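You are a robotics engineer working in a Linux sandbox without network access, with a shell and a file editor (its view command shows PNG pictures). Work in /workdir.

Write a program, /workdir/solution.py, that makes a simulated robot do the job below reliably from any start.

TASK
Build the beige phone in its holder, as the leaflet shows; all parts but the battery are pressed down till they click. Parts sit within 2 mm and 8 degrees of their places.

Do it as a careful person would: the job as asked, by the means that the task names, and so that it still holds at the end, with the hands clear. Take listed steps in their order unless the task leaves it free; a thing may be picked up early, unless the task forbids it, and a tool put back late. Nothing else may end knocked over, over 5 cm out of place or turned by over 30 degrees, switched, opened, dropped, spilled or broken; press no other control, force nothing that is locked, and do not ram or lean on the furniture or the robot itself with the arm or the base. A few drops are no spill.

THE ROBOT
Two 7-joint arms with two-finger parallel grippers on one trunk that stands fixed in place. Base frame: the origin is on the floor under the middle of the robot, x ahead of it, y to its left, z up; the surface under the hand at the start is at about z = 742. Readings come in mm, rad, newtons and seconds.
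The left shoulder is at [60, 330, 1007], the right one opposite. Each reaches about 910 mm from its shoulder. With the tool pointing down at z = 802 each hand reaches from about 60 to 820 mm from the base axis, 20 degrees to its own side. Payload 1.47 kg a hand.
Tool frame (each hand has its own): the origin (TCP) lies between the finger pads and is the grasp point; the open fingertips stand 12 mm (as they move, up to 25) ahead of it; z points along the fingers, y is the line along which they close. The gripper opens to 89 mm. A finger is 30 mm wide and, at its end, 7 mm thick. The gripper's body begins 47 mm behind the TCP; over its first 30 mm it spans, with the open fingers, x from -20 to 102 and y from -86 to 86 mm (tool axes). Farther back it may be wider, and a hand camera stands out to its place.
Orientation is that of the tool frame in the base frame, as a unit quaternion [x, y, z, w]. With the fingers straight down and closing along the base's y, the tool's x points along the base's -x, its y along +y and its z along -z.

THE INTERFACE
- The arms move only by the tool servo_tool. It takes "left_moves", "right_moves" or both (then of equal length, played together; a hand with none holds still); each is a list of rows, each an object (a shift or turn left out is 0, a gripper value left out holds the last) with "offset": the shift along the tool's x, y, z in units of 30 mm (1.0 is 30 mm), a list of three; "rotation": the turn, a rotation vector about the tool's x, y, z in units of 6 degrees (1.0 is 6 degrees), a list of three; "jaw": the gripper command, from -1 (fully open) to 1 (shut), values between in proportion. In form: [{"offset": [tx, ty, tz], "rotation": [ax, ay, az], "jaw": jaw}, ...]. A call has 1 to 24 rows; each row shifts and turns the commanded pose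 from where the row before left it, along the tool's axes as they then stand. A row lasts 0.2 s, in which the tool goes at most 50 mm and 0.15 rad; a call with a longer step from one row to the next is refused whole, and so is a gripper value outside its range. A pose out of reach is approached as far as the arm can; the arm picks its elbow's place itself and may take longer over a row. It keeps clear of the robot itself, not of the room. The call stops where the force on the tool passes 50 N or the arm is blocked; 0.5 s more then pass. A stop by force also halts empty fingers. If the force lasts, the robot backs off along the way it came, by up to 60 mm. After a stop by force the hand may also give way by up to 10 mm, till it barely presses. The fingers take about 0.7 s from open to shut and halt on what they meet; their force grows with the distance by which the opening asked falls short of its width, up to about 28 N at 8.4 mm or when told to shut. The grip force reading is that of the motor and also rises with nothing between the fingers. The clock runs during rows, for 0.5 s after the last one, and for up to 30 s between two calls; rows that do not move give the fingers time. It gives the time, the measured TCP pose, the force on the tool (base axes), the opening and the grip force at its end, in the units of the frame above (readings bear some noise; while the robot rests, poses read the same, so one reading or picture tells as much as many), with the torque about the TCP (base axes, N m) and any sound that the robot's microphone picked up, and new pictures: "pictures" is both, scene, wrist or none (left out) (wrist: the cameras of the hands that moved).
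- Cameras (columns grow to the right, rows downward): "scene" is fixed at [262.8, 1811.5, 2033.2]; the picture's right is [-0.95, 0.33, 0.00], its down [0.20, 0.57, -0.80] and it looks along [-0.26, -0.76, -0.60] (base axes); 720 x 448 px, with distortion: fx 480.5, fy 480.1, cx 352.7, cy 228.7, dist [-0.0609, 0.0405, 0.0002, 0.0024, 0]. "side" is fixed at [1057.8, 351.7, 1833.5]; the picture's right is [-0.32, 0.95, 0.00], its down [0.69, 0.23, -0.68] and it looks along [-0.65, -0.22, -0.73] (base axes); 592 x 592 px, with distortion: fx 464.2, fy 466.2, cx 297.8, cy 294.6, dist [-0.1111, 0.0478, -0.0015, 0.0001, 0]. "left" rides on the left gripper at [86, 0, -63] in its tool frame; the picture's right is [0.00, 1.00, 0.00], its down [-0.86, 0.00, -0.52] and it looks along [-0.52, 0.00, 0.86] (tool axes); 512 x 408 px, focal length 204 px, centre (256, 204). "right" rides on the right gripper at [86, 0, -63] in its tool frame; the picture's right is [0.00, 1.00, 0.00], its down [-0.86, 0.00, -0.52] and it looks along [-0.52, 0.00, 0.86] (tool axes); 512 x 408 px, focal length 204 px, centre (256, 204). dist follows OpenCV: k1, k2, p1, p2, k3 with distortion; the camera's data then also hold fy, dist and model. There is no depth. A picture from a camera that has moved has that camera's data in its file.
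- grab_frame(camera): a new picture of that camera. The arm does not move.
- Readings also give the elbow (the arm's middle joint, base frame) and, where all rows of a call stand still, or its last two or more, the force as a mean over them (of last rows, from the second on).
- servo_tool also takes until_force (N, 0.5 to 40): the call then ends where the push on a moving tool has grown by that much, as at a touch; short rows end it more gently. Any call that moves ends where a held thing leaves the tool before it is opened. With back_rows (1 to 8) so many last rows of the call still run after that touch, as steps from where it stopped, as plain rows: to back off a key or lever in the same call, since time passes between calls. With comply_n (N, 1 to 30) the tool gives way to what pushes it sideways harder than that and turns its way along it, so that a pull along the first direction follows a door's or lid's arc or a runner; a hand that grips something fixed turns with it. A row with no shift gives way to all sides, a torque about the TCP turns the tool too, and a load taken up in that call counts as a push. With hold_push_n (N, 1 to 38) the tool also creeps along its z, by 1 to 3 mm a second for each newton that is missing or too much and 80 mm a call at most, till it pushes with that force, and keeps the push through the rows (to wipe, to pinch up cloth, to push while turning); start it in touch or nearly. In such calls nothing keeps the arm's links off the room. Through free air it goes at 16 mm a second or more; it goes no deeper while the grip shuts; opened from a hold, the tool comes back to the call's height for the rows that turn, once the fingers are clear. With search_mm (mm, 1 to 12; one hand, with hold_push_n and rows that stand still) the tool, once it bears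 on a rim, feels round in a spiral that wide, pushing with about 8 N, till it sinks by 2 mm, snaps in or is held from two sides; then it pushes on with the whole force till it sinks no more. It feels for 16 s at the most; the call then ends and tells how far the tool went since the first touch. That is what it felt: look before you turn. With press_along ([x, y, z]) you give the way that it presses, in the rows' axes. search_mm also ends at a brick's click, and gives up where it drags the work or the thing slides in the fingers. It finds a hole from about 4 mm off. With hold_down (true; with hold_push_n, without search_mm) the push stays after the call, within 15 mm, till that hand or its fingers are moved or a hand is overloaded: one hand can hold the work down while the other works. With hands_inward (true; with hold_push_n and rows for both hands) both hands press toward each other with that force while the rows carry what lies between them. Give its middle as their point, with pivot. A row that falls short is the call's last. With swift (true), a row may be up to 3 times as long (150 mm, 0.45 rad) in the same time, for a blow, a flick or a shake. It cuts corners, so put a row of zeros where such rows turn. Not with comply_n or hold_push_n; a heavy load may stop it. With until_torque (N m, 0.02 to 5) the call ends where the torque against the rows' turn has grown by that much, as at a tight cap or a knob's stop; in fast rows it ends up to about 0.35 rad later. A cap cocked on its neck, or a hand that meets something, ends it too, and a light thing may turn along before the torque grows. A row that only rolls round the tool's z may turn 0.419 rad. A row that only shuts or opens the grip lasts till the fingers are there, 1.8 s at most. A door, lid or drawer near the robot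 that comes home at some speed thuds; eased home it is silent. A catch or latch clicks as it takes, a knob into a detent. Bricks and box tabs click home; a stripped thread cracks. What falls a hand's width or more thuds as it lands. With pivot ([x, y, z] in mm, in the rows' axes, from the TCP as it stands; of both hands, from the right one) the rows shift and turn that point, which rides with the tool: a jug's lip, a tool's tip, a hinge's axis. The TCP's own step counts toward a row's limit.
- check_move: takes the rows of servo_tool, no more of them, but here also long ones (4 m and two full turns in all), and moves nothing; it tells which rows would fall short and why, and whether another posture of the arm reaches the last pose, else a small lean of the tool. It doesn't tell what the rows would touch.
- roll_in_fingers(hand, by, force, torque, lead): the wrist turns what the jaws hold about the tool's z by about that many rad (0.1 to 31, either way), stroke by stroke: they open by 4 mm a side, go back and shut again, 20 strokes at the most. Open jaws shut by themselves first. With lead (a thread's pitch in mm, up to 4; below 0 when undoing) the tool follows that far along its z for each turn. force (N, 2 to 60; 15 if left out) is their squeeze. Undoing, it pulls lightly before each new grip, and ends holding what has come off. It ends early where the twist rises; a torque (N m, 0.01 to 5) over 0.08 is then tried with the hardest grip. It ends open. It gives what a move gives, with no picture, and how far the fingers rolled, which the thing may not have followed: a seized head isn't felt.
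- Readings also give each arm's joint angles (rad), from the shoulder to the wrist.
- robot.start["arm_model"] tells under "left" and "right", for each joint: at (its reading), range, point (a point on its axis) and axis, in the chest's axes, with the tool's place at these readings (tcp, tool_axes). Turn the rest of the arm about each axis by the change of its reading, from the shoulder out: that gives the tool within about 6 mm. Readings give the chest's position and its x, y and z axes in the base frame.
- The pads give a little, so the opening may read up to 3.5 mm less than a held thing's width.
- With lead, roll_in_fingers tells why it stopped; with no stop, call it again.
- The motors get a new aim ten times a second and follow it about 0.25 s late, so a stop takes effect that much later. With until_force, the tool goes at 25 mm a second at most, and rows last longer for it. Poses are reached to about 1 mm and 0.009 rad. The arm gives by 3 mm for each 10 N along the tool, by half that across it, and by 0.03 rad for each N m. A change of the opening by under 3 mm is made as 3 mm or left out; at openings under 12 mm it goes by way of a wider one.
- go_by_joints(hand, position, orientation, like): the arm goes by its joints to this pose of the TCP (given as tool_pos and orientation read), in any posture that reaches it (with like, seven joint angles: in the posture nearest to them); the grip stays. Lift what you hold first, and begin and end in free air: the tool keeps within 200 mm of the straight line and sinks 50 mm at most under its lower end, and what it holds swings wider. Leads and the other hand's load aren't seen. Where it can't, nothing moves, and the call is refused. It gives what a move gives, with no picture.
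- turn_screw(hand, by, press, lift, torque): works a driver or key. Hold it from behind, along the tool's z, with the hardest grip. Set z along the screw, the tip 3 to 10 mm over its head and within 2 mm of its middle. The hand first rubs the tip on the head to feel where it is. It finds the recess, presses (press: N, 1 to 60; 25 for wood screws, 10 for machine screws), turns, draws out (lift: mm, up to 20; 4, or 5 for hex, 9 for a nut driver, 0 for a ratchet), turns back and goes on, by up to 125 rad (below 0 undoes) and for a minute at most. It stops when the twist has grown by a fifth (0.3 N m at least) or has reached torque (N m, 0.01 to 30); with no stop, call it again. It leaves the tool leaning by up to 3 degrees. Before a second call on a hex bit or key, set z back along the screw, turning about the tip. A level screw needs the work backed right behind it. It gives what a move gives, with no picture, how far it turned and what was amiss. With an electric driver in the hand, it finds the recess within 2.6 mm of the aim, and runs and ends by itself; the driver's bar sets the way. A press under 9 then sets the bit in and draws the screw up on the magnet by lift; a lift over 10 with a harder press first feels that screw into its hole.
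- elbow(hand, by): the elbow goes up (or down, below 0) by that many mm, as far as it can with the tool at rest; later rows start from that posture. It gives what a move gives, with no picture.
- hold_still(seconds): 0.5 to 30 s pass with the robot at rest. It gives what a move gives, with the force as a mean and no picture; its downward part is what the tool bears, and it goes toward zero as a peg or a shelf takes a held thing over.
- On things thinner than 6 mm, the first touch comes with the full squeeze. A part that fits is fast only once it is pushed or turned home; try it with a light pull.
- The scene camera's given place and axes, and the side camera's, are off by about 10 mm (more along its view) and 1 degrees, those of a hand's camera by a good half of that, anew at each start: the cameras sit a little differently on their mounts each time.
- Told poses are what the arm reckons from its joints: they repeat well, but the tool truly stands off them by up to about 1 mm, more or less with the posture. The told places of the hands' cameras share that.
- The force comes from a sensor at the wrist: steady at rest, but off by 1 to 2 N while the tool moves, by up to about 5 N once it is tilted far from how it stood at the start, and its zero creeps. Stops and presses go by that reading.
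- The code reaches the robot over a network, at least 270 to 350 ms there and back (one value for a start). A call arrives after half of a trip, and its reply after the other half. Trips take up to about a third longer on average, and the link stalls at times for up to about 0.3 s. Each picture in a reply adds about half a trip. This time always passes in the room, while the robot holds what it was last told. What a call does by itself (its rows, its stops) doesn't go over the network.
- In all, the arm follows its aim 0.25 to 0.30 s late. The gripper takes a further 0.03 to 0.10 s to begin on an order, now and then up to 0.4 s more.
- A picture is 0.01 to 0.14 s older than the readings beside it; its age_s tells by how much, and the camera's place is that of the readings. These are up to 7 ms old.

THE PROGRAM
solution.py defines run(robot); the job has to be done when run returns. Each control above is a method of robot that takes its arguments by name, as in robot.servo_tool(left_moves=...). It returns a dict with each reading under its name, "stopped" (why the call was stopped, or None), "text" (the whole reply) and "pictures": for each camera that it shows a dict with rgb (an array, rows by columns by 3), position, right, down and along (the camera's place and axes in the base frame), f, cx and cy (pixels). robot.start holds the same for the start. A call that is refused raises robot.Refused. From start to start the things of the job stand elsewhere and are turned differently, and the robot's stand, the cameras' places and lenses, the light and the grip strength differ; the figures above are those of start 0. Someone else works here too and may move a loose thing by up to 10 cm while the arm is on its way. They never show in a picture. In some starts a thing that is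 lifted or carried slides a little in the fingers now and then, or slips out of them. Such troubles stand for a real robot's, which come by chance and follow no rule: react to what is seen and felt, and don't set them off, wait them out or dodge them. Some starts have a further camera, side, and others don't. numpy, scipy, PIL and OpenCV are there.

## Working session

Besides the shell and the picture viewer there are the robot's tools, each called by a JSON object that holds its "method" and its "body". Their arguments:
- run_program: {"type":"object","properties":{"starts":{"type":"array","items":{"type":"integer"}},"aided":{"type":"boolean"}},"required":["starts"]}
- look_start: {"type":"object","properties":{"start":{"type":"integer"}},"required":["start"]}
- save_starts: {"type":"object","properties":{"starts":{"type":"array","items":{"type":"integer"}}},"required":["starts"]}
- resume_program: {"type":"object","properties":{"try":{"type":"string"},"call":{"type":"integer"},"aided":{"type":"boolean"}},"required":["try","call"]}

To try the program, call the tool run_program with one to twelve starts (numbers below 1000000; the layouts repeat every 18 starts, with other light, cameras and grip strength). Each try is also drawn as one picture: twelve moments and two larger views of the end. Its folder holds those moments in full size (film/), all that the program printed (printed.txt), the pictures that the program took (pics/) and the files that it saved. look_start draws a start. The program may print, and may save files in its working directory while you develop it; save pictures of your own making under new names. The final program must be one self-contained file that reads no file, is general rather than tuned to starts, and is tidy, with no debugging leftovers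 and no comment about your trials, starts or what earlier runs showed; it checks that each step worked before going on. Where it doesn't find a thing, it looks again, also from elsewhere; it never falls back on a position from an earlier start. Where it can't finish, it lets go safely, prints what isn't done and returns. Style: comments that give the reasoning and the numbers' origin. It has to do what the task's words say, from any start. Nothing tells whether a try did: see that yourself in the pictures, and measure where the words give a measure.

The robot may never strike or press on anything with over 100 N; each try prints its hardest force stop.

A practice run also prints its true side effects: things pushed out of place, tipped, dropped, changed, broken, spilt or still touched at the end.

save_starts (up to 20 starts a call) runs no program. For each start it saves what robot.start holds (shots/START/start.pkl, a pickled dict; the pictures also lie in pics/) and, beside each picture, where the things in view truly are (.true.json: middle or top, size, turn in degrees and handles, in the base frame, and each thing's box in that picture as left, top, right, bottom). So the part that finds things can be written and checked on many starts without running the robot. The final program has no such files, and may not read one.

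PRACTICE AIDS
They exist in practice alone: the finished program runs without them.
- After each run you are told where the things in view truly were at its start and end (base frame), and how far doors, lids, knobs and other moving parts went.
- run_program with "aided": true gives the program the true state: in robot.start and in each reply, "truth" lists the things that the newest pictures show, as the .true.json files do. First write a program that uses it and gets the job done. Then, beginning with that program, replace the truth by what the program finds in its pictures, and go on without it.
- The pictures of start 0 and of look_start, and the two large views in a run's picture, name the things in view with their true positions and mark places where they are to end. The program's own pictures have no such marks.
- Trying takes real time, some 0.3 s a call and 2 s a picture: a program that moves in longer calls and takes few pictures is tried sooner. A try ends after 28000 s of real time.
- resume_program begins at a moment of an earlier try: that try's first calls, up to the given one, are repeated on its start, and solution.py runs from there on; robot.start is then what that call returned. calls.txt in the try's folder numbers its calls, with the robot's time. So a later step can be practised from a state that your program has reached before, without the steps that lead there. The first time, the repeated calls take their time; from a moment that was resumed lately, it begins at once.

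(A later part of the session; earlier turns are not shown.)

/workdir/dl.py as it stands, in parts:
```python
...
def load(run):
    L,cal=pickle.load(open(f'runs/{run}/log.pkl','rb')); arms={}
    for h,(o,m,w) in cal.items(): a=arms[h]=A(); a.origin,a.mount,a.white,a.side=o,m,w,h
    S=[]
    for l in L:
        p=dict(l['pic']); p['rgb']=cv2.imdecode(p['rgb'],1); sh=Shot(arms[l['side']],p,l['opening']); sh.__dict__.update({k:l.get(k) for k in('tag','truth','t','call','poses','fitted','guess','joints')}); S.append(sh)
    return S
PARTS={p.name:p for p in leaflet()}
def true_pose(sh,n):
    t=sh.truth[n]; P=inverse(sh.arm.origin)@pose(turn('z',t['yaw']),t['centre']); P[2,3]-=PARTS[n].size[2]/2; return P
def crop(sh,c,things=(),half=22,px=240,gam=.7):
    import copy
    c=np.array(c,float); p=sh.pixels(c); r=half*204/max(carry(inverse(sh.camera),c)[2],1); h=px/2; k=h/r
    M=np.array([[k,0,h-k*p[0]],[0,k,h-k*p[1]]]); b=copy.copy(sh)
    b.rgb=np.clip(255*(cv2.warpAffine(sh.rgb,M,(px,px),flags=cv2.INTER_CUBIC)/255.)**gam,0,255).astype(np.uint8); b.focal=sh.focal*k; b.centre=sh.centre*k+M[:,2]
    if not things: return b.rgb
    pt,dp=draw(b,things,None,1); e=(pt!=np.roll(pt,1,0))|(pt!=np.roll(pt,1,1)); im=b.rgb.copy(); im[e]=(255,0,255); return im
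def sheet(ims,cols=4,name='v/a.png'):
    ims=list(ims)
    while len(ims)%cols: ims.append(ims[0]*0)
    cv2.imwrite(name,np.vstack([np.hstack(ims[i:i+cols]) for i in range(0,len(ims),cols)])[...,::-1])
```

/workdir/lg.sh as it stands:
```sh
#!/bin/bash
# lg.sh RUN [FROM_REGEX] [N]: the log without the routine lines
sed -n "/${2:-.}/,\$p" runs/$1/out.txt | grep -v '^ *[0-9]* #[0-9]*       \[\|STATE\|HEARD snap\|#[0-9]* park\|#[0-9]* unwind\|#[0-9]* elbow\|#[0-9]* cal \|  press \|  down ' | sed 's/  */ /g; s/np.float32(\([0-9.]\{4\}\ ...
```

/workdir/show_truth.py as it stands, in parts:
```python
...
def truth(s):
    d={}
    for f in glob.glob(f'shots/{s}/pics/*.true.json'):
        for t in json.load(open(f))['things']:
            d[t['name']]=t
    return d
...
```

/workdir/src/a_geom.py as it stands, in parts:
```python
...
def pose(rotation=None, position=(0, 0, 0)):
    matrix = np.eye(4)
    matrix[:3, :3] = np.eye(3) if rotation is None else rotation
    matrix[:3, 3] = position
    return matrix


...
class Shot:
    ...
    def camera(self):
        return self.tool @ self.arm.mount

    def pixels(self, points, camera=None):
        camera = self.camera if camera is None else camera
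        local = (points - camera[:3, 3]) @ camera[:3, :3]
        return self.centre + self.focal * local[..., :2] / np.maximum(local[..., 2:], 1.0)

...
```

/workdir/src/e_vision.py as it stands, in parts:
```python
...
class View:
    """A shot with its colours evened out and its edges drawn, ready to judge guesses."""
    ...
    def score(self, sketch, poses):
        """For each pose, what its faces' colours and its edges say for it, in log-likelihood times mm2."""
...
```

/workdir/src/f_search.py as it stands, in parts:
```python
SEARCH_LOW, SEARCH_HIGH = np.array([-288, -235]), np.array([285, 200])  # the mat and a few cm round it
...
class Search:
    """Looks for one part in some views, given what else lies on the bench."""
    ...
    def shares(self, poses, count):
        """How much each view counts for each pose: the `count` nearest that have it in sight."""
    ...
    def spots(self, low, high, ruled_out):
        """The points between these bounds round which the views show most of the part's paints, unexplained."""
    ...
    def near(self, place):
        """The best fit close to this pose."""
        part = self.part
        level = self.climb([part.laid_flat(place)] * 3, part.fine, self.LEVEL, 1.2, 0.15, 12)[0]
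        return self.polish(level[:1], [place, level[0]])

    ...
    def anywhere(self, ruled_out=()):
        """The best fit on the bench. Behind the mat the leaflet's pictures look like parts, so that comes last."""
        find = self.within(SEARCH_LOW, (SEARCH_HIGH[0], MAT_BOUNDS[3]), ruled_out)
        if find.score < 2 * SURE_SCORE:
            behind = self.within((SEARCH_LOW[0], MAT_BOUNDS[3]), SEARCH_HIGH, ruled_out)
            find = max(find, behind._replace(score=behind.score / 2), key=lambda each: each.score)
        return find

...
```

{"method": "run_program", "body": {"starts": [1,3,5,7,8,10,15,6], "aided": true}}

```text
start 1: the program ran to its end; ended at 2056 s after 880 calls; force stops 0; side effects: none; picture: runs/021_start1/film.png
truly, at the start (base frame, mm): new battery middle [804.0, 142.0, 752.0], turned -146.0 degrees; new main board middle [528.0, -36.0, 749.0], turned -104.0 degrees; port board middle [710.0, -48.0, 744.0], turned -150.0 degrees; main camera middle [417.0, 58.0, 746.0], turned -2.0 degrees; wide camera middle [467.0, 148.0, 745.0], turned 106.0 degrees; headphone socket middle [498.0, 131.0, 752.0], turned -135.0 degrees; speaker box middle [524.0, 80.0, 745.0], turned -128.0 degrees; flex cable middle [897.0, 262.0, 745.0], turned 36.0 degrees; upper cover middle [713.0, 426.0, 745.0], turned 112.0 degrees; lower cover middle [548.0, 165.0, 743.0], turned -142.0 degrees; back shell middle [774.0, 320.0, 751.0], turned -31.0 degrees; camera window middle [574.0, 263.0, 751.0], turned -138.0 degrees
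truly, at the end (base frame, mm): new battery middle [660.0, 132.0, 768.0], turned -135.0 degrees; new main board middle [694.0, 85.0, 768.0], turned -135.0 degrees; flex cable middle [657.0, 129.0, 770.0], turned 45.0 degrees; upper cover middle [699.0, 80.0, 770.0], turned -135.0 degrees; lower cover middle [624.0, 168.0, 770.0], turned -136.0 degrees; back shell middle [668.0, 124.0, 775.0], turned -135.0 degrees; camera window middle [723.0, 101.0, 776.0], turned -136.0 degrees
left: [] 2056

start 3: the program ran to its end; ended at 1670 s after 758 calls; force stops 0; side effects: none; picture: runs/021_start3/film.png
truly, at the start (base frame, mm): new battery middle [766.0, 105.0, 752.0], turned -139.0 degrees; new main board middle [678.0, -73.0, 744.0], turned -100.0 degrees; port board middle [532.0, -43.0, 744.0], turned -147.0 degrees; earpiece middle [581.0, -26.0, 745.0], turned -162.0 degrees; main camera middle [623.0, 22.0, 749.0], turned -117.0 degrees; wide camera middle [411.0, 137.0, 745.0], turned 172.0 degrees; headphone socket middle [463.0, 96.0, 752.0], turned -135.0 degrees; speaker box middle [598.0, 217.0, 745.0], turned -160.0 degrees; flex cable middle [592.0, 291.0, 746.0], turned -114.0 degrees; upper cover middle [699.0, 299.0, 745.0], turned -20.0 degrees; lower cover middle [460.0, 32.0, 743.0], turned 121.0 degrees; back shell middle [862.0, 191.0, 751.0], turned -134.0 degrees; camera window middle [515.0, 169.0, 749.0], turned -131.0 degrees
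truly, at the end (base frame, mm): new battery middle [625.0, 97.0, 768.0], turned -135.0 degrees; new main board middle [658.0, 50.0, 768.0], turned -135.0 degrees; flex cable middle [622.0, 94.0, 770.0], turned -135.0 degrees; upper cover middle [663.0, 45.0, 770.0], turned -136.0 degrees; back shell middle [633.0, 89.0, 775.0], turned -135.0 degrees; camera window middle [687.0, 66.0, 776.0], turned -135.0 degrees
left: [] 1670

start 5: the program ran to its end; ended at 2007 s after 882 calls; force stops 0; side effects: none; picture: runs/021_start5/film.png
truly, at the start (base frame, mm): new battery middle [803.0, 62.0, 752.0], turned -135.0 degrees; new main board middle [518.0, -119.0, 744.0], turned -110.0 degrees; port board middle [640.0, -81.0, 751.0], turned -135.0 degrees; earpiece middle [560.0, 8.0, 746.0], turned -150.0 degrees; main camera middle [719.0, -83.0, 746.0], turned -48.0 degrees; headphone socket middle [498.0, 60.0, 752.0], turned -135.0 degrees; vibration motor middle [373.0, 9.0, 744.0], turned -123.0 degrees; speaker box middle [528.0, 181.0, 745.0], turned -130.0 degrees; flex cable middle [700.0, 146.0, 747.0], turned 53.0 degrees; upper cover middle [721.0, 357.0, 745.0], turned -27.0 degrees; lower cover middle [705.0, 264.0, 743.0], turned 9.0 degrees; back shell middle [829.0, 182.0, 751.0], turned -143.0 degrees; camera window middle [643.0, 234.0, 751.0], turned -142.0 degrees
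truly, at the end (base frame, mm): new battery middle [660.0, 61.0, 768.0], turned -135.0 degrees; new main board middle [694.0, 14.0, 768.0], turned -135.0 degrees; flex cable middle [657.0, 58.0, 770.0], turned 44.0 degrees; upper cover middle [699.0, 10.0, 770.0], turned -134.0 degrees; lower cover middle [624.0, 98.0, 770.0], turned -135.0 degrees; back shell middle [668.0, 53.0, 775.0], turned -135.0 degrees; camera window middle [723.0, 31.0, 776.0], turned -135.0 degrees
left: [] 2007

start 7: the program did not end by itself; ended at 191 s after 92 calls; force stops 0; side effects: none; picture: runs/021_start7/film.png
truly, at the start (base frame, mm): new battery middle [767.0, 96.0, 752.0], turned -130.0 degrees; new main board middle [673.0, -87.0, 744.0], turned -113.0 degrees; port board middle [728.0, -39.0, 743.0], turned -115.0 degrees; earpiece middle [506.0, -5.0, 745.0], turned -132.0 degrees; main camera middle [519.0, 255.0, 746.0], turned -28.0 degrees; headphone socket middle [463.0, 96.0, 752.0], turned -135.0 degrees; speaker box middle [534.0, 181.0, 745.0], turned -137.0 degrees; flex cable middle [476.0, -95.0, 745.0], turned 49.0 degrees; upper cover middle [615.0, 356.0, 745.0], turned -48.0 degrees; lower cover middle [599.0, 256.0, 747.0], turned 55.0 degrees; back shell middle [870.0, 175.0, 751.0], turned 40.0 degrees; camera window middle [492.0, 166.0, 747.0], turned -148.0 degrees
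truly, at the end (base frame, mm): new battery middle [767.0, 96.0, 752.0], turned -130.0 degrees; new main board middle [673.0, -87.0, 744.0], turned -113.0 degrees; port board middle [728.0, -39.0, 743.0], turned -115.0 degrees; headphone socket middle [463.0, 96.0, 752.0], turned -135.0 degrees; speaker box middle [534.0, 181.0, 745.0], turned -137.0 degrees; flex cable middle [476.0, -95.0, 745.0], turned 49.0 degrees; upper cover middle [615.0, 356.0, 745.0], turned -48.0 degrees; lower cover middle [599.0, 256.0, 747.0], turned 55.0 degrees; back shell middle [870.0, 175.0, 751.0], turned 40.0 degrees; camera window middle [492.0, 166.0, 747.0], turned -148.0 degrees

start 8: the program ran to its end; ended at 1671 s after 819 calls; force stops 0; side effects: none; picture: runs/021_start8/film.png
truly, at the start (base frame, mm): new battery middle [838.0, -39.0, 752.0], turned -135.0 degrees; new main board middle [591.0, -199.0, 744.0], turned -117.0 degrees; port board middle [553.0, -142.0, 744.0], turned -151.0 degrees; earpiece middle [631.0, -167.0, 745.0], turned -137.0 degrees; main camera middle [467.0, -71.0, 746.0], turned -28.0 degrees; wide camera middle [502.0, -101.0, 745.0], turned -116.0 degrees; headphone socket middle [534.0, -46.0, 752.0], turned -135.0 degrees; speaker box middle [607.0, -64.0, 745.0], turned -132.0 degrees; flex cable middle [766.0, 47.0, 745.0], turned -130.0 degrees; upper cover middle [680.0, 188.0, 745.0], turned -133.0 degrees; lower cover middle [474.0, -8.0, 743.0], turned -84.0 degrees; back shell middle [868.0, 95.0, 751.0], turned -154.0 degrees; camera window middle [569.0, 52.0, 748.0], turned -149.0 degrees; leaflet middle [879.0, -279.0, 873.0], turned -145.0 degrees
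truly, at the end (base frame, mm): new battery middle [695.0, -44.0, 768.0], turned -135.0 degrees; new main board middle [729.0, -92.0, 768.0], turned -135.0 degrees; main camera middle [766.0, -82.0, 769.0], turned 45.0 degrees; wide camera middle [751.0, -67.0, 769.0], turned -135.0 degrees; upper cover middle [734.0, -96.0, 770.0], turned -135.0 degrees; lower cover middle [659.0, -8.0, 770.0], turned -135.0 degrees; back shell middle [704.0, -53.0, 775.0], turned -135.0 degrees; camera window middle [758.0, -76.0, 776.0], turned 45.0 degrees
left: [] 1670

start 10: the program ran to its end; ended at 1870 s after 755 calls; force stops 0; side effects: none; picture: runs/021_start10/film.png
truly, at the start (base frame, mm): new battery middle [670.0, 115.0, 752.0], turned -90.0 degrees; new main board middle [617.0, -221.0, 744.0], turned -83.0 degrees; port board middle [623.0, -131.0, 744.0], turned -84.0 degrees; earpiece middle [705.0, -73.0, 745.0], turned -62.0 degrees; main camera middle [407.0, -222.0, 746.0], turned -71.0 degrees; wide camera middle [395.0, -96.0, 745.0], turned 103.0 degrees; headphone socket middle [460.0, -105.0, 752.0], turned -90.0 degrees; speaker box middle [555.0, -67.0, 745.0], turned -75.0 degrees; flex cable middle [574.0, 109.0, 748.0], turned 34.0 degrees; upper cover middle [423.0, -161.0, 745.0], turned -30.0 degrees; lower cover middle [478.0, 136.0, 743.0], turned 171.0 degrees; back shell middle [617.0, 235.0, 751.0], turned 72.0 degrees; camera window middle [435.0, -11.0, 749.0], turned -118.0 degrees; charger board middle [465.0, 360.0, 757.0], turned -90.0 degrees; contact frame middle [555.0, 360.0, 748.0], turned -90.0 degrees
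truly, at the end (base frame, mm): new battery middle [670.0, 115.0, 752.0], turned -90.0 degrees; new main board middle [631.0, 0.0, 768.0], turned -90.0 degrees; port board middle [522.0, 8.0, 768.0], turned -89.0 degrees; earpiece middle [654.0, -5.0, 768.0], turned -90.0 degrees; main camera middle [650.0, 33.0, 769.0], turned 180.0 degrees; speaker box middle [523.0, -14.0, 768.0], turned -90.0 degrees; flex cable middle [574.0, 109.0, 748.0], turned 34.0 degrees; upper cover middle [423.0, -161.0, 745.0], turned -30.0 degrees; lower cover middle [478.0, 136.0, 743.0], turned 171.0 degrees; back shell middle [617.0, 235.0, 751.0], turned 72.0 degrees; camera window middle [435.0, -11.0, 749.0], turned -118.0 degrees; dust stopper middle [460.0, 460.0, 750.0], turned -90.0 degrees; charger board middle [465.0, 360.0, 757.0], turned -90.0 degrees; dust stopper middle [460.0, 520.0, 750.0], turned -90.0 degrees; contact frame middle [555.0, 360.0, 748.0], turned -90.0 degrees; lithium cell middle [560.0, 595.0, 774.0], turned 110.0 degrees
left: ['vibration motor', 'battery', 'flex cable', 'lower cover', 'upper cover', 'back shell', 'camera window'] 1869

start 15: the program ran to its end; ended at 1771 s after 772 calls; force stops 0; side effects: none; picture: runs/021_start15/film.png
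truly, at the start (base frame, mm): new battery middle [803.0, 67.0, 752.0], turned -135.0 degrees; new main board middle [548.0, -116.0, 744.0], turned -129.0 degrees; port board middle [716.0, -93.0, 744.0], turned -115.0 degrees; earpiece middle [533.0, -20.0, 745.0], turned -139.0 degrees; main camera middle [631.0, -25.0, 746.0], turned 136.0 degrees; wide camera middle [553.0, 61.0, 745.0], turned 88.0 degrees; headphone socket middle [498.0, 60.0, 752.0], turned -135.0 degrees; vibration motor middle [388.0, 65.0, 744.0], turned -158.0 degrees; speaker box middle [481.0, 106.0, 745.0], turned -140.0 degrees; flex cable middle [715.0, 127.0, 745.0], turned 55.0 degrees; upper cover middle [465.0, 6.0, 746.0], turned -43.0 degrees; lower cover middle [644.0, 289.0, 743.0], turned -73.0 degrees; back shell middle [851.0, 144.0, 751.0], turned 48.0 degrees; camera window middle [620.0, 205.0, 747.0], turned -115.0 degrees
truly, at the end (base frame, mm): new battery middle [660.0, 61.0, 768.0], turned -135.0 degrees; new main board middle [694.0, 14.0, 768.0], turned -135.0 degrees; flex cable middle [657.0, 58.0, 770.0], turned 45.0 degrees; upper cover middle [699.0, 10.0, 770.0], turned -135.0 degrees; lower cover middle [624.0, 98.0, 770.0], turned -135.0 degrees; back shell middle [668.0, 53.0, 775.0], turned -135.0 degrees; camera window middle [723.0, 31.0, 776.0], turned -135.0 degrees
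left: [] 1770

start 6: the program ran to its end; ended at 1801 s after 782 calls; force stops 0; side effects: none; picture: runs/021_start6/film.png
truly, at the start (base frame, mm): new battery middle [695.0, 37.0, 752.0], turned -135.0 degrees; new main board middle [514.0, -197.0, 744.0], turned -140.0 degrees; port board middle [449.0, -89.0, 744.0], turned -163.0 degrees; earpiece middle [412.0, -45.0, 745.0], turned -151.0 degrees; front camera middle [524.0, -70.0, 745.0], turned 13.0 degrees; main camera middle [695.0, -94.0, 744.0], turned -135.0 degrees; wide camera middle [400.0, 66.0, 745.0], turned -25.0 degrees; headphone socket middle [392.0, 25.0, 752.0], turned -135.0 degrees; speaker box middle [450.0, 102.0, 749.0], turned -127.0 degrees; flex cable middle [628.0, 133.0, 745.0], turned -139.0 degrees; upper cover middle [638.0, 304.0, 745.0], turned 168.0 degrees; lower cover middle [527.0, 195.0, 747.0], turned -135.0 degrees; back shell middle [730.0, 136.0, 751.0], turned 53.0 degrees; camera window middle [471.0, 146.0, 751.0], turned -140.0 degrees; charger board middle [725.0, 350.0, 757.0], turned -135.0 degrees; leaflet middle [754.0, -206.0, 873.0], turned -140.0 degrees
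truly, at the end (base frame, mm): new battery middle [695.0, 37.0, 752.0], turned -135.0 degrees; new main board middle [588.0, -21.0, 768.0], turned -135.0 degrees; flex cable middle [628.0, 133.0, 745.0], turned -139.0 degrees; upper cover middle [638.0, 304.0, 745.0], turned 168.0 degrees; lower cover middle [527.0, 195.0, 747.0], turned -135.0 degrees; back shell middle [730.0, 136.0, 751.0], turned 53.0 degrees; camera window middle [471.0, 146.0, 751.0], turned -140.0 degrees
left: ['vibration motor', 'battery', 'flex cable', 'lower cover', 'upper cover', 'back shell', 'camera window'] 1800
```

```bash
cd /workdir; tail -5 runs/021_start7/out.txt; cat runs/021_start7/printed.txt | tail; ls runs/021_start7; dmesg 2>/dev/null | tail -3; free -m; for s in 1 3 5 8 15 6 10; do tail -1 runs/021_start$s/out.txt; done; ./lg.sh 021_start10 "FITTED headphone" 70
```

```text
   106 #42 cal right [-0.  -0.4  0.4 -0.1  0.  -0.  -0.  -0.  -0. ] 0.1
   135 #58 park right 2.57 [ 50. -58. -46. 138. -37.  90.  31.]
   138 #59 unwind left [ 25.   6.  -3. 125.   0.  50.  -0.]
   191 #92 survey back shell [-229.4  107.3   -0.3] 175 t0 score 5.1 err [-0.1  1.1  0.9] yaw -0 true tilt 0 
   191 #92 survey battery [-100.5   90.2    6.7] 5 t0 score 6.5 err [0.  0.7 0.5] yaw -0 true tilt 0 
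calls.txt
film
film.png
out.txt
pics
printed.txt
solution.py
               total        used        free      shared  buff/cache   available
Mem:            3984         339        3557          13         314        3644
Swap:              0           0           0
  2056 #880 END cpu 127.57
  1670 #758 END cpu 108.79
  2007 #882 END cpu 124.05
  1670 #819 END cpu 103.03
  1770 #772 END cpu 106.57
  1800 #782 END cpu 145.71
  1869 #755 END cpu 151.2
 979 #421 FITTED headphone socket err [-0.3 0.4 -0.5] yaw 0 tt 0
 998 #428 close vibration motor [-36. 81.1 8.6] -30 t0 score 1.4 err [-0.4 1.5 0.3] yaw -0 tt 0 exp 1.3 other 1.4 mark [0.8, 0.3]
 1042 #447 sought vibration motor [-35.9 80.8 8.2] -13 t0 score 2.1 err [-0. 0.9 0.9] yaw -0 tt 0 
 1069 #455 close vibration motor [-35.9 81. 8.5] -49 t0 score 1.4 err [-0.3 1.4 0.2] yaw -0 tt 0 exp 1.4 other 1.4 mark [0.85, 0.3]
 1069 #455 sought vibration motor [-39.8 -76. 13.7] -138 t125 score 2.7 err [-2.3 -156.8 2.9] yaw -0 tt 0 
 1083 #460 close vibration motor [-40.1 -70.9 12.2] 167 t90 score 0.4 err [-4. -148.3 1.7] yaw 0 tt 0 (old) exp 0.1 other 0.4
 1191 #514 survey back shell [-224.9 32.8 -0.3] 162 t0 score 5.1 err [0.9 1.3 0.7] yaw -0 tt 0 
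 1191 #514 survey battery [-105.6 85.5 6.7] 0 t0 score 6.3 err [0.3 0.8 0.2] yaw 0 tt 0 
 1191 #514 survey upper cover [170.3 -162. -0.3] 60 t0 score 6.4 err [-0.2 -0.1 0.2] yaw 0 tt 0 
 1191 #514 survey lower cover [-126.6 -106.2 -2.4] -99 t11 score 6.8 err [0.5 1. 0.1] yaw 0 tt 10 
 1191 #514 survey flex cable [-99.7 -10.8 3.2] 124 t0 score 4.4 err [0. 0.5 0.7] yaw -0 tt 0 
 1191 #514 survey camera window [20.5 -149.7 6.3] 152 t24 score 4.7 err [-0.5 0.3 1.] yaw -0 tt 23 
 1191 #514 survey vibration motor [-36. 80.8 8.1] -18 t0 score 2.3 err [-0.2 0.9 0.9] yaw -0 tt 0 (old) 
 1191 #514 sought vibration motor [-36.1 80.7 8.2] 2 t0 score 2.3 err [-0.2 0.9 0.9] yaw -0 tt 0 (old) 
 1229 #522 close vibration motor [-35.9 81.2 8.5] -50 t0 score 1.3 err [-0.3 1.6 0.3] yaw -0 tt 0 exp 1.3 other 1.3 mark [0.73, 0.3]
 1229 #522 sought vibration motor [13.4 94.1 11.9] -172 t90 score 0.5 err [49. 16.5 2.4] yaw 0 tt 0 
 1290 #543 sought vibration motor [-35.8 81. 7.7] -15 t0 score 1.1 err [0.1 1.2 0.4] yaw -0 tt 0 (old) 
 1320 #552 close vibration motor [-35.9 81.1 8.5] -51 t0 score 1.5 err [-0.3 1.5 0.3] yaw -0 tt 0 exp 1.4 other 1.5 mark [0.98, 0.3]
 1320 #552 sought vibration motor [-47.5 -46. 12.] 92 t80 score 1.4 err [-9.4 -125.9 2.9] yaw -0 tt 0 
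 1335 #557 close vibration motor [-35.4 -71.4 12.5] -8 t90 score 0.4 err [-0.1 -153.2 2.] yaw -0 tt 0 (old) exp -0.0 other 0.4
 1335 #557 TROUBLE the vibration motor is not to be found
 1450 #612 survey back shell [-225. 33.2 -0.3] 162 t0 score 5.0 err [0.9 1.6 0.7] yaw -0 tt 0 
 1450 #612 survey battery [-105.4 85.7 6.7] 0 t0 score 6.3 err [0.4 1. 0.2] yaw -0 tt 0 
 1450 #612 survey upper cover [170.3 -161.9 -0.3] 60 t0 score 6.4 err [-0.2 -0. 0.2] yaw 0 tt 0 
 1450 #612 survey lower cover [-126.5 -106. -2.3] -99 t11 score 6.7 err [0.6 1.2 0.1] yaw 0 tt 10 
 1450 #612 survey flex cable [-99.8 -10.7 3.4] 124 t0 score 4.3 err [-0.1 0.5 0.8] yaw -0 tt 0 
 1450 #612 survey camera window [20.4 -149.7 6.] 152 t24 score 4.7 err [-0.6 0.3 0.7] yaw -0 tt 23 
 1450 #612 survey vibration motor [-36.1 80.8 8.1] -1 t0 score 2.3 err [-0.2 1. 0.9] yaw 0 tt 0 (old) 
 1450 #612 sought vibration motor [-36.1 80.8 8.1] 80 t0 score 2.3 err [-0.2 1. 0.9] yaw -0 tt 0 (old) 
 1490 #621 close vibration motor [-35.8 80.8 8.5] 27 t0 score 1.4 err [-0.2 1.2 0.2] yaw 0 tt 0 exp 1.4 other 1.4 mark [0.93, 0.3]
 1490 #621 sought vibration motor [9.9 98. 11.6] -2 t90 score 0.5 err [45.7 15.9 2.1] yaw 0 tt 0 
 1551 #642 sought vibration motor [-35.8 81. 8.3] -12 t0 score 1.1 err [0. 1.1 1.] yaw -0 tt 0 (old) 
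 1582 #651 close vibration motor [-35.9 81.2 8.4] -42 t0 score 1.5 err [-0.3 1.6 0.2] yaw -0 tt 0 exp 1.4 other 1.5 mark [0.94, 0.3]
 1582 #651 sought vibration motor [-43. -40.8 13.6] -82 t110 score 1.2 err [-9.2 -120.6 3.3] yaw 0 tt 0 
 1600 #657 close vibration motor [-33.2 -47.1 12.3] -78 t90 score 0.1 err [0.2 -127.2 1.8] yaw 0 tt 0 (old) exp 0.0 other 0.1
 1600 #657 TROUBLE the vibration motor is not to be found
 1711 #709 survey back shell [-225. 32.8 -0.3] 162 t0 score 5.0 err [0.8 1.2 0.7] yaw 0 tt 0 
 1711 #709 survey battery [-105.5 85.6 6.7] 0 t0 score 6.3 err [0.4 0.9 0.2] yaw 0 tt 0 
 1711 #709 survey upper cover [170.4 -161.8 -0.3] 60 t0 score 6.4 err [-0.1 0.1 0.2] yaw 0 tt 0 
 1711 #709 survey lower cover [-126.6 -106.2 -2.2] -98 t12 score 6.8 err [0.6 1. 0.2] yaw 0 tt 10 
 1711 #709 survey flex cable [-99.8 -10.7 3.2] 124 t0 score 4.2 err [-0.1 0.5 0.7] yaw -0 tt 0 
 1711 #709 survey camera window [20.6 -149.7 6.1] 152 t24 score 4.7 err [-0.4 0.3 0.8] yaw -0 tt 23 
 1711 #709 survey vibration motor [-36. 80.9 8.2] -3 t0 score 2.5 err [-0.1 1. 0.9] yaw 0 tt 0 (old) 
 1711 #709 sought vibration motor [-36. 80.9 8.2] -50 t0 score 2.5 err [-0.1 1. 0.9] yaw 0 tt 0 (old) 
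 1753 #718 close vibration motor [-35.8 81.2 8.5] -81 t0 score 1.4 err [-0.2 1.6 0.3] yaw -0 tt 0 exp 1.4 other 1.4 mark [0.94, 0.3]
 1753 #718 sought vibration motor [0.5 98.7 11.7] -14 t90 score 0.6 err [35.8 16.7 2.1] yaw 0 tt 0 
 1814 #739 sought vibration motor [-35.8 81.4 7.7] -7 t0 score 1.0 err [0.1 1.5 0.4] yaw 0 tt 0 (old) 
 1845 #748 close vibration motor [-35.8 81.1 8.4] -29 t0 score 1.5 err [-0.2 1.5 0.2] yaw -0 tt 0 exp 1.5 other 1.5 mark [0.92, 0.3]
 1845 #748 sought vibration motor [42.5 -39.1 12.8] 87 t100 score 1.4 err [80.6 -119. 2.8] yaw 0 tt 0 
 1864 #754 close vibration motor [38.2 -32.5 12.2] 80 t90 score 0.2 err [76.1 -112.5 1.7] yaw 0 tt 0 (old) exp 0.1 other 0.2
 1864 #754 TROUBLE the vibration motor is not to be found
Stopped because the vibration motor is not to be found. Not fitted: vibration motor, battery, flex cable, lower cover, upper cover, back shell, camera window
 1869 #755 END cpu 151.2
```

```bash
cd /workdir; ./lg.sh 021_start6 "FITTED headphone" 70
```

```text
 1109 #507 FITTED headphone socket err [-0.6 1.4 -0.6] yaw -0 tt 0
 1210 #558 survey back shell [-202.2 34.8 -0.3] -172 t0 score 5.1 err [-0.3 -0.3 0.6] yaw -0 tt 0 
 1210 #558 survey battery [-107.6 80.9 6.7] 0 t0 score 6.2 err [-0.3 0.3 0.2] yaw -0 tt 0 
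 1210 #558 survey upper cover [-256. -149.3 -0.3] -57 t0 score 4.4 err [-0.8 -0.3 0.2] yaw 0 tt 0 
 1210 #558 survey lower cover [-99.8 -149.8 1.7] 1 t0 score 6.3 err [-0.3 0.1 0.2] yaw 0 tt 0 
 1210 #558 survey flex cable [-128.7 -34.6 -0.3] 176 t0 score 4.3 err [-1.2 0.1 0.2] yaw -1 tt 0 
 1210 #558 survey camera window [-26.4 -154.7 7.2] 175 t0 score 4.4 err [-1.1 -0.1 -0.1] yaw 0 tt 0 
 1210 #558 missed vibration motor [-37.7 18.5 12.] -94 t90 score 0.7 err [76.6 168.6 2.4] yaw 0 tt 0 (old) 
 1210 #558 sought vibration motor [-37.6 17.5 12.2] -100 t90 score 0.7 err [76.7 167.8 2.6] yaw -0 tt 0 (old) 
 1294 #585 sought vibration motor [-24.7 -154. 12.3] 71 t120 score 3.3 err [93.4 -5.2 1.5] yaw 0 tt 0 (old) 
 1308 #591 close vibration motor [-33.1 -136.6 12.9] 155 t90 score -0.1 err [85.3 16.1 2.3] yaw 0 tt 0 (old) exp -0.4 other -0.1
 1308 #591 sought vibration motor [-47.1 -46.3 12.7] 95 t79 score 1.6 err [71.7 103.6 3.6] yaw 0 tt 0 (old) 
 1327 #598 close vibration motor [-36.8 -23.5 12.1] -90 t90 score 0.3 err [78.4 127.2 1.4] yaw 0 tt 0 (old) exp -0.0 other 0.3
 1327 #598 TROUBLE the vibration motor is not to be found
 1438 #650 survey back shell [-202.3 34.9 -0.3] -172 t0 score 5.1 err [-0.4 -0.1 0.6] yaw -0 tt 0 
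 1438 #650 survey battery [-107.7 80.7 6.7] 0 t0 score 6.2 err [-0.4 0.1 0.2] yaw -0 tt 0 
 1438 #650 survey upper cover [-256. -149.1 -0.3] -56 t0 score 4.4 err [-0.9 -0.2 0.2] yaw 0 tt 0 
 1438 #650 survey lower cover [-99.9 -149.9 1.7] 0 t0 score 6.2 err [-0.3 -0.1 0.2] yaw 0 tt 0 
 1438 #650 survey flex cable [-128.8 -34.6 -0.1] 176 t0 score 4.4 err [-1.4 0.1 0.3] yaw -1 tt 0 
 1438 #650 survey camera window [-26.4 -154.9 7.1] 175 t0 score 4.3 err [-1.1 -0.3 -0.1] yaw 0 tt 0 
 1438 #650 missed vibration motor [-37.8 -53.8 12.3] -88 t90 score 0.6 err [76.4 96.1 2.7] yaw 0 tt 0 (old) 
 1438 #650 sought vibration motor [-37.9 -48.7 12.5] -91 t90 score 0.6 err [76.4 101.2 3.] yaw -0 tt 0 (old) 
 1521 #675 sought vibration motor [-24.4 -154.3 12.2] -69 t126 score 3.7 err [93.6 -5.4 1.3] yaw -0 tt 0 (old) 
 1536 #681 close vibration motor [-33.9 -144.7 13.7] 168 t120 score 0.4 err [84.5 7.7 1.9] yaw -0 tt 0 (old) exp -0.8 other 0.4
 1536 #681 sought vibration motor [-47.1 -44.3 12.2] 93 t80 score 1.6 err [71.6 105.6 3.1] yaw 0 tt 0 (old) 
 1556 #688 close vibration motor [-36.8 -21.7 12.4] -90 t90 score 0.4 err [78.4 128.9 1.7] yaw 0 tt 0 (old) exp 0.0 other 0.4
 1556 #688 TROUBLE the vibration motor is not to be found
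 1672 #742 survey back shell [-202.5 36.3 -0.3] -172 t0 score 5.1 err [-0.6 1.2 0.6] yaw -0 tt 0 
 1672 #742 survey battery [-107.6 80.7 6.7] 0 t0 score 6.3 err [-0.3 0.1 0.2] yaw -0 tt 0 
 1672 #742 survey upper cover [-256.1 -149.2 -0.3] -57 t0 score 4.4 err [-1. -0.3 0.2] yaw 0 tt 0 
 1672 #742 survey lower cover [-99.9 -149.8 1.7] 0 t0 score 6.1 err [-0.4 0.1 0.2] yaw 0 tt 0 
 1672 #742 survey flex cable [-128.9 -34.7 -0.3] 176 t0 score 4.3 err [-1.4 0. 0.1] yaw -1 tt 0 
 1672 #742 survey camera window [-26.5 -154.7 7.] 175 t0 score 4.4 err [-1.2 -0.1 -0.2] yaw 0 tt 0 
 1672 #742 missed vibration motor [-37.5 -48.4 11.9] -92 t90 score 0.6 err [76.8 101.6 2.4] yaw 0 tt 0 (old) 
 1672 #742 sought vibration motor [-38.7 11.4 12.2] -102 t90 score 0.6 err [75.6 161.8 2.7] yaw -0 tt 0 (old) 
 1760 #769 sought vibration motor [-24.5 -154.3 12.3] 61 t123 score 3.8 err [93.4 -5.6 1.5] yaw -0 tt 0 (old) 
 1774 #775 close vibration motor [-34. -133.2 12.2] -6 t90 score -0.1 err [83.2 15.3 1.6] yaw 0 tt 0 (old) exp -0.8 other -0.1
 1774 #775 sought vibration motor [-47. -46.1 11.9] 89 t80 score 1.6 err [71.8 103.9 2.8] yaw -0 tt 0 (old) 
 1794 #781 close vibration motor [-36.8 -27.3 12.1] 90 t90 score 0.4 err [82.9 123.4 1.5] yaw -0 tt 0 (old) exp 0.0 other 0.4
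 1794 #781 TROUBLE the vibration motor is not to be found
Stopped because the vibration motor is not to be found. Not fitted: vibration motor, battery, flex cable, lower cover, upper cover, back shell, camera window
 1800 #782 END cpu 145.71
```

```bash
cd /workdir; export OMP_NUM_THREADS=1 OPENBLAS_NUM_THREADS=1; cat > t40.py <<'E'
from dl import *
S=load('021_start6')
ims=[]
for sh in S:
    if sh.tag=='survey' and sh.t<400 or 1110<sh.t<1215:
        c=np.array([-114,-150,9.]); 
        if np.linalg.norm(sh.camera[:3,3]-c)<175:
            p=sh.pixels(c)
            if 0<p[0]<512 and 0<p[1]<300:
                ims.append(crop(sh,c,half=40)); t=sh.truth.get('vibration motor'); print(sh.t, sh.camera[:3,3], t and (true_pose(sh,'vibration motor')[:3,3], t['t']))
sheet(ims[:8])
E
python3 t40.py; grep -n "motor" runs/021_start6/out.txt | head -8
```

```text
156.8 [-210.5 -140.2  129.9] (array([-116.5, -149.9,    7.3]), 156.8)
179.9 [-70.2 -56.1 130.4] (array([-116.5, -149.9,    7.3]), 179.9)
184.2 [ -71.2 -139.5  130.3] (array([-116.5, -149.9,    7.3]), 184.2)
1179.1 [-209.5 -140.   130.8] (array([-116.5, -149.9,    7.3]), 1179.1)
1198.6 [-70.2 -55.2 130.3] (array([-116.5, -149.9,    7.3]), 1198.6)
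1202.2 [ -69.3 -139.6  130.1] (array([-116.5, -149.9,    7.3]), 1202.2)
31:   192 #93 missed vibration motor [-46.7  16.8  12.2] 87 t90 score 0.6 err [ 72.  166.7   2.6] yaw -0 true tilt 0 (old) 
213:  1109 #507 STATE vibration motor
222:  1210 #558 missed vibration motor [-37.7  18.5  12. ] -94 t90 score 0.7 err [ 76.6 168.6   2.4] yaw 0 true tilt 0 (old) 
223:  1210 #558 sought vibration motor [-37.6  17.5  12.2] -100 t90 score 0.7 err [ 76.7 167.8   2.6] yaw -0 true tilt 0 (old) 
226:  1294 #585 sought vibration motor [ -24.7 -154.    12.3] 71 t120 score 3.3 err [93.4 -5.2  1.5] yaw 0 true tilt 0 (old) 
227:  1308 #591 close vibration motor [ -33.1 -136.6   12.9] 155 t90 score -0.1 err [85.3 16.1  2.3] yaw 0 true tilt 0 (old) exp -0.4 other -0.1 mark 
228:  1308 #591 sought vibration motor [-47.1 -46.3  12.7] 95 t79 score 1.6 err [ 71.7 103.6   3.6] yaw 0 true tilt 0 (old) 
229:  1327 #598 close vibration motor [-36.8 -23.5  12.1] -90 t90 score 0.3 err [ 78.4 127.2   1.4] yaw 0 true tilt 0 (old) exp -0.0 other 0.3 mark 
```

View /workdir/v/a.png

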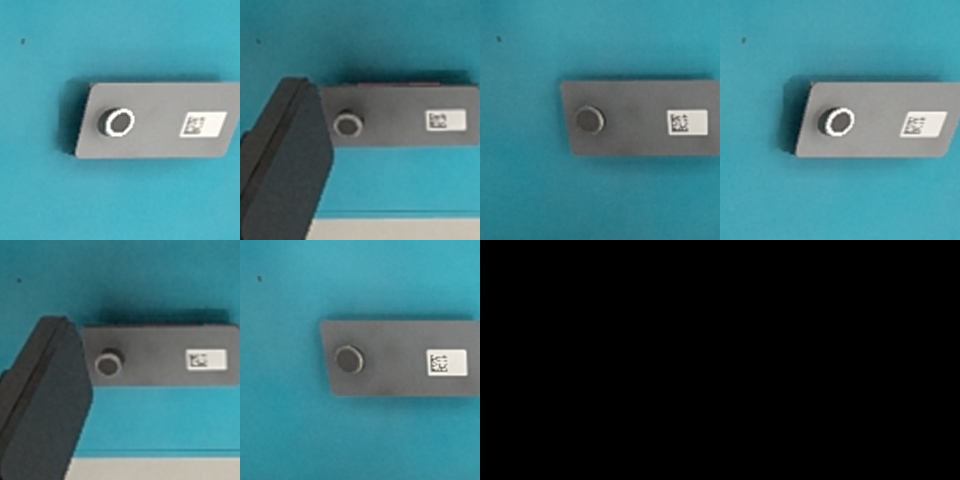

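```bash
cd /workdir; export OMP_NUM_THREADS=1 OPENBLAS_NUM_THREADS=1; cat > t41.py <<'E'
from dl import *
import resource
S=load('021_start6')
print('rss',resource.getrusage(resource.RUSAGE_SELF).ru_maxrss/1e3)
sv=[s for s in S if 1110<s.t<1211]
views=[View(s) for s in sv]
print(len(views),'rss',resource.getrusage(resource.RUSAGE_SELF).ru_maxrss/1e3)
nxt=[s for s in S if s.t>1211][0]
things=[(PARTS[n].prisms,P) for n,P in nxt.poses.items() if P is not None and n!='vibration motor']
part=PARTS['vibration motor']
se=Search(part,views,things)
print('rss',resource.getrusage(resource.RUSAGE_SELF).ru_maxrss/1e3)
T=pose(None,(-116.5,-149.9,7.7))
f=se.near(T); print(f.pose[:3,3],f.score)
P=f.pose[None]
sh=se.shares(P,3)
for v,s in zip(views,sh):
    if s[0]>0: 
        import fake
        a=v.score(part.finest,P)[0]/part.area; fake.EDGE_WORTH=0; b=v.score(part.finest,P)[0]/part.area; fake.EDGE_WORTH=6.
        print(v.camera[:3,3],s,a,b)
sp=se.spots(SEARCH_LOW,(SEARCH_HIGH[0],150),())
d=np.linalg.norm(sp[:,:2]-T[:2,3],axis=1); print(len(sp),np.flatnonzero(d<5))
f=se.anywhere(); print(f.pose[:3,3],f.score)
print('rss',resource.getrusage(resource.RUSAGE_SELF).ru_maxrss/1e3)
E
python3 t41.py
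```

```text
rss 509.876
20 rss 576.332
rss 636.876
[-116.3 -150.3    7.9] 0.7290569736210142
[-209.5 -140.   130.8] [0.3] 2.956215416396604 0.4531279776162284
[-70.2 -55.2 130.3] [0.2] -0.3408353631502406 -0.5263974703821058
[ -69.3 -139.6  130.1] [0.5] -0.04650611745917255 -0.38266355319716955
300 [  0   1   3   6   8  13  14  18  23  36  56 137 197 211]
[-37.7  18.6  12.1] 0.6838850532318185
rss 648.872
```

```bash
cd /workdir; for s in 1 3 5 8 15 6 10; do echo "== $s"; grep -c "MOVE" runs/021_start$s/out.txt; grep "TROUBLE\|MISS\|SHORT\|STOP\|refused\|sought\|missed\|others\|draw out\|HEARD [^s]" runs/021_start$s/out.txt | grep -v "vibration motor \[" | sed 's/  */ /g' | cut -c1-170 | head -24; grep MOVE runs/021_start$s/out.txt | awk '{print $4$5}' | uniq -c | awk '$1>1' | tr '\n' ' '; echo; grep "  press" runs/021_start$s/out.txt | awk '{print $4$5}' | uniq -c | awk '$1>1' | tr '\n' ' '; echo; done
```

```text
== 1
22
 182 #85 missed flex cable [-246.4 -214.8 7.1] 139 t90 score 0.1 err [ 16.1 -280.4 4.5] yaw -32 true tilt 0 
 225 #98 draw out [ 0.1 -1. -0. ] 11.83
 344 #150 others [2.8, 2.8, inf, inf, inf, inf]
 379 #164 TROUBLE the fingers did not close on the main board as they should
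 413 #180 TROUBLE the fingers did not close on the main board as they should
 426 #186 others [3.7, 3.7, inf, inf, inf, inf]
 936 #401 sought main camera [ 179.2 -199.9 0. ] 32 t0 score 4.0 err [ 0.5 0. -0.1] yaw 0 true tilt 0 
 1472 #636 sought flex cable [-260.1 64.5 -0.3] 171 t0 score 3.3 err [-0.3 0.1 0. ] yaw 0 true tilt 0 
 1505 #643 others [inf, inf, inf, inf, 4.5, inf, inf, inf, inf, inf, inf, inf, 8.2, inf]
 1764 #754 STOP stopped in row 19 (left hand): the held thing left the tool; the commanded pose is now the measured one
 1764 #754 TROUBLE the upper cover slipped out of the fingers
      2 portboard       5 mainboard       2 flexcable       2 uppercover 

== 3
19
 286 #133 draw out [-0.3 -0.9 -0. ] 28.04
 498 #226 sought earpiece [141.4 -12.2 -0.3] 155 t0 score 6.7 err [ 0.9 -0.6 -1.2] yaw 0 true tilt 0 
 1133 #514 others [12.0, 29.2, inf, inf, inf, inf, inf, inf, inf, inf, inf, inf, inf, inf]
 1143 #518 others [12.1, 31.8, inf, inf, inf, inf, inf, inf, inf, inf, inf, inf, inf, inf]
 1188 #536 TROUBLE the fingers did not close on the flex cable as they should
 1465 #665 draw out [-0. -1. -0.] 6.51
      2 maincamera       3 flexcable       2 camerawindow 

== 5
27
 364 #162 others [4.2, 4.0, 1.3, 0.5, 1.2, 0.2, 0.6, 0.2, 4.5, 4.5, 1.3, 0.2, 0.7, 0.4]
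 392 #174 TROUBLE the fingers did not close on the front camera as they should
 402 #179 others [4.2, 4.1, 0.8, 0.2, 2.8, 2.8, 1.4, 0.5, 1.5, 0.3, 0.7, 0.4, 1.6, 0.3]
 1340 #589 TROUBLE the fingers did not close on the flex cable as they should
 1369 #603 TROUBLE the fingers did not close on the flex cable as they should
 1396 #615 TROUBLE the fingers did not close on the flex cable as they should
 1407 #620 others [9.8, inf, inf, inf, inf, inf, inf, inf, inf, inf, inf, inf, inf, inf]
 1427 #630 TROUBLE the fingers did not close on the flex cable as they should
 1438 #635 others [8.1, 23.9, 2.3, inf, 2.3, inf, 4.8, inf, 6.9, inf, 4.3, inf, 4.2, inf]
 1458 #643 TROUBLE the fingers did not close on the flex cable as they should
 1469 #648 others [9.7, 26.6, inf, inf, inf, inf, inf, inf, inf, inf, inf, inf, inf, inf]
 1488 #655 TROUBLE the fingers did not close on the flex cable as they should
 1499 #660 others [9.4, 23.1, inf, inf, inf, inf, inf, inf, inf, inf, inf, inf, inf, inf]
 1533 #673 others [5.4, inf, inf, inf, inf, inf, 6.2, inf, 5.3, inf, inf, inf, inf, inf]
      5 frontcamera       8 flexcable 

== 8
21
 544 #252 TROUBLE the fingers did not close on the earpiece as they should
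      4 earpieceright       4 lowercover 

== 15
19
 71 #24 SHORT right [-2.2 2.1 1.8] 0.29 [ 6.9 49.4 22.8 79.2 7.2 42. -66.8]
 77 #27 SHORT right [ 3. 2.1 -0.2] 0.4 [37.4 46.7 -0.9 74.1 0.4 59.3 3.8]
 88 #33 SHORT right [2.3 1. 1.8] 0.47 [ 60.2 54.1 -27.6 71.8 -1.6 49.2 73.2]
 95 #36 SHORT right [-0.3 -3.6 0.6] 0.36 [ 50.4 57.3 -24.2 59. 21.7 68.1 115.7]
 101 #39 SHORT right [-2. -2.5 1.8] 0.27 [ 41.9 65.5 -21.2 44.3 20. 72.7 101.5]
 116 #47 SHORT right [-2.1 -4.6 1.5] 0.29 [ 45.1 49.4 -22. 77.5 8.9 53.1 70.1]
 121 #50 SHORT right [-0.6 -3.9 1.1] 0.34 [ 39.2 52.8 -21.7 71.4 9.6 55. 65.9]
 125 #53 SHORT right [-0.3 -3.3 0.5] 0.28 [ 43.5 31. -25.5 110.3 6.3 37.3 61.5]
 130 #56 SHORT right [ 0.2 -3.4 0.9] 0.28 [ 50. 27.5 -26.1 115.6 4. 36.1 68.2]
 138 #62 SHORT right [-0.1 -2.8 1.4] 0.08 [ 69.9 22.6 -26.6 121.8 -0.1 37.7 90. ]
 289 #120 SHORT right [-0.7 0.9 2.9] 0.57 [ 28.5 61.6 19.2 50.7 -18. 69.9 -91.5]
 527 #222 SHORT right [ 1.6 -0.4 2.9] 0.4 [ 36.1 32. -4.2 106.5 39.4 41.4 77.3]
 537 #225 SHORT right [-1.5 -1.9 2.4] 0.26 [ 30.2 27.8 3.2 111.2 -0.8 35. -8.1]
 631 #268 SHORT right [2.1 0. 2.3] 0.39 [39.2 41.9 -2.4 90.4 35.2 43.9 87. ]
 640 #271 SHORT right [-2.1 -3. 2. ] 0.45 [49.2 36.3 -9.7 99.6 -7.8 33.7 50.1]
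 1211 #527 TROUBLE the fingers met something over the flex cable
      2 vibrationmotor       2 flexcable       2 backshell       2 camerawindow 

== 6
12
 219 #103 TROUBLE the fingers did not close on the port board as they should
 270 #124 sought port board [124.3 54.2 -0.3] -28 t0 score 5.5 err [-0.4 -0.2 0.1] yaw -1 true tilt 0 
 744 #337 draw out [1. 0. 0.] 14.06
 1327 #598 TROUBLE the vibration motor is not to be found
 1556 #688 TROUBLE the vibration motor is not to be found
 1794 #781 TROUBLE the vibration motor is not to be found
      2 portboard       3 maincamera       2 speakerbox 

== 10
8
 101 #38 SHORT right [-2.6 -2.3 0. ] 0.44 [ 57.7 43.2 -31.2 89. 26.1 55.1 92.9]
 1335 #557 TROUBLE the vibration motor is not to be found
 1600 #657 TROUBLE the vibration motor is not to be found
 1864 #754 TROUBLE the vibration motor is not to be found
```

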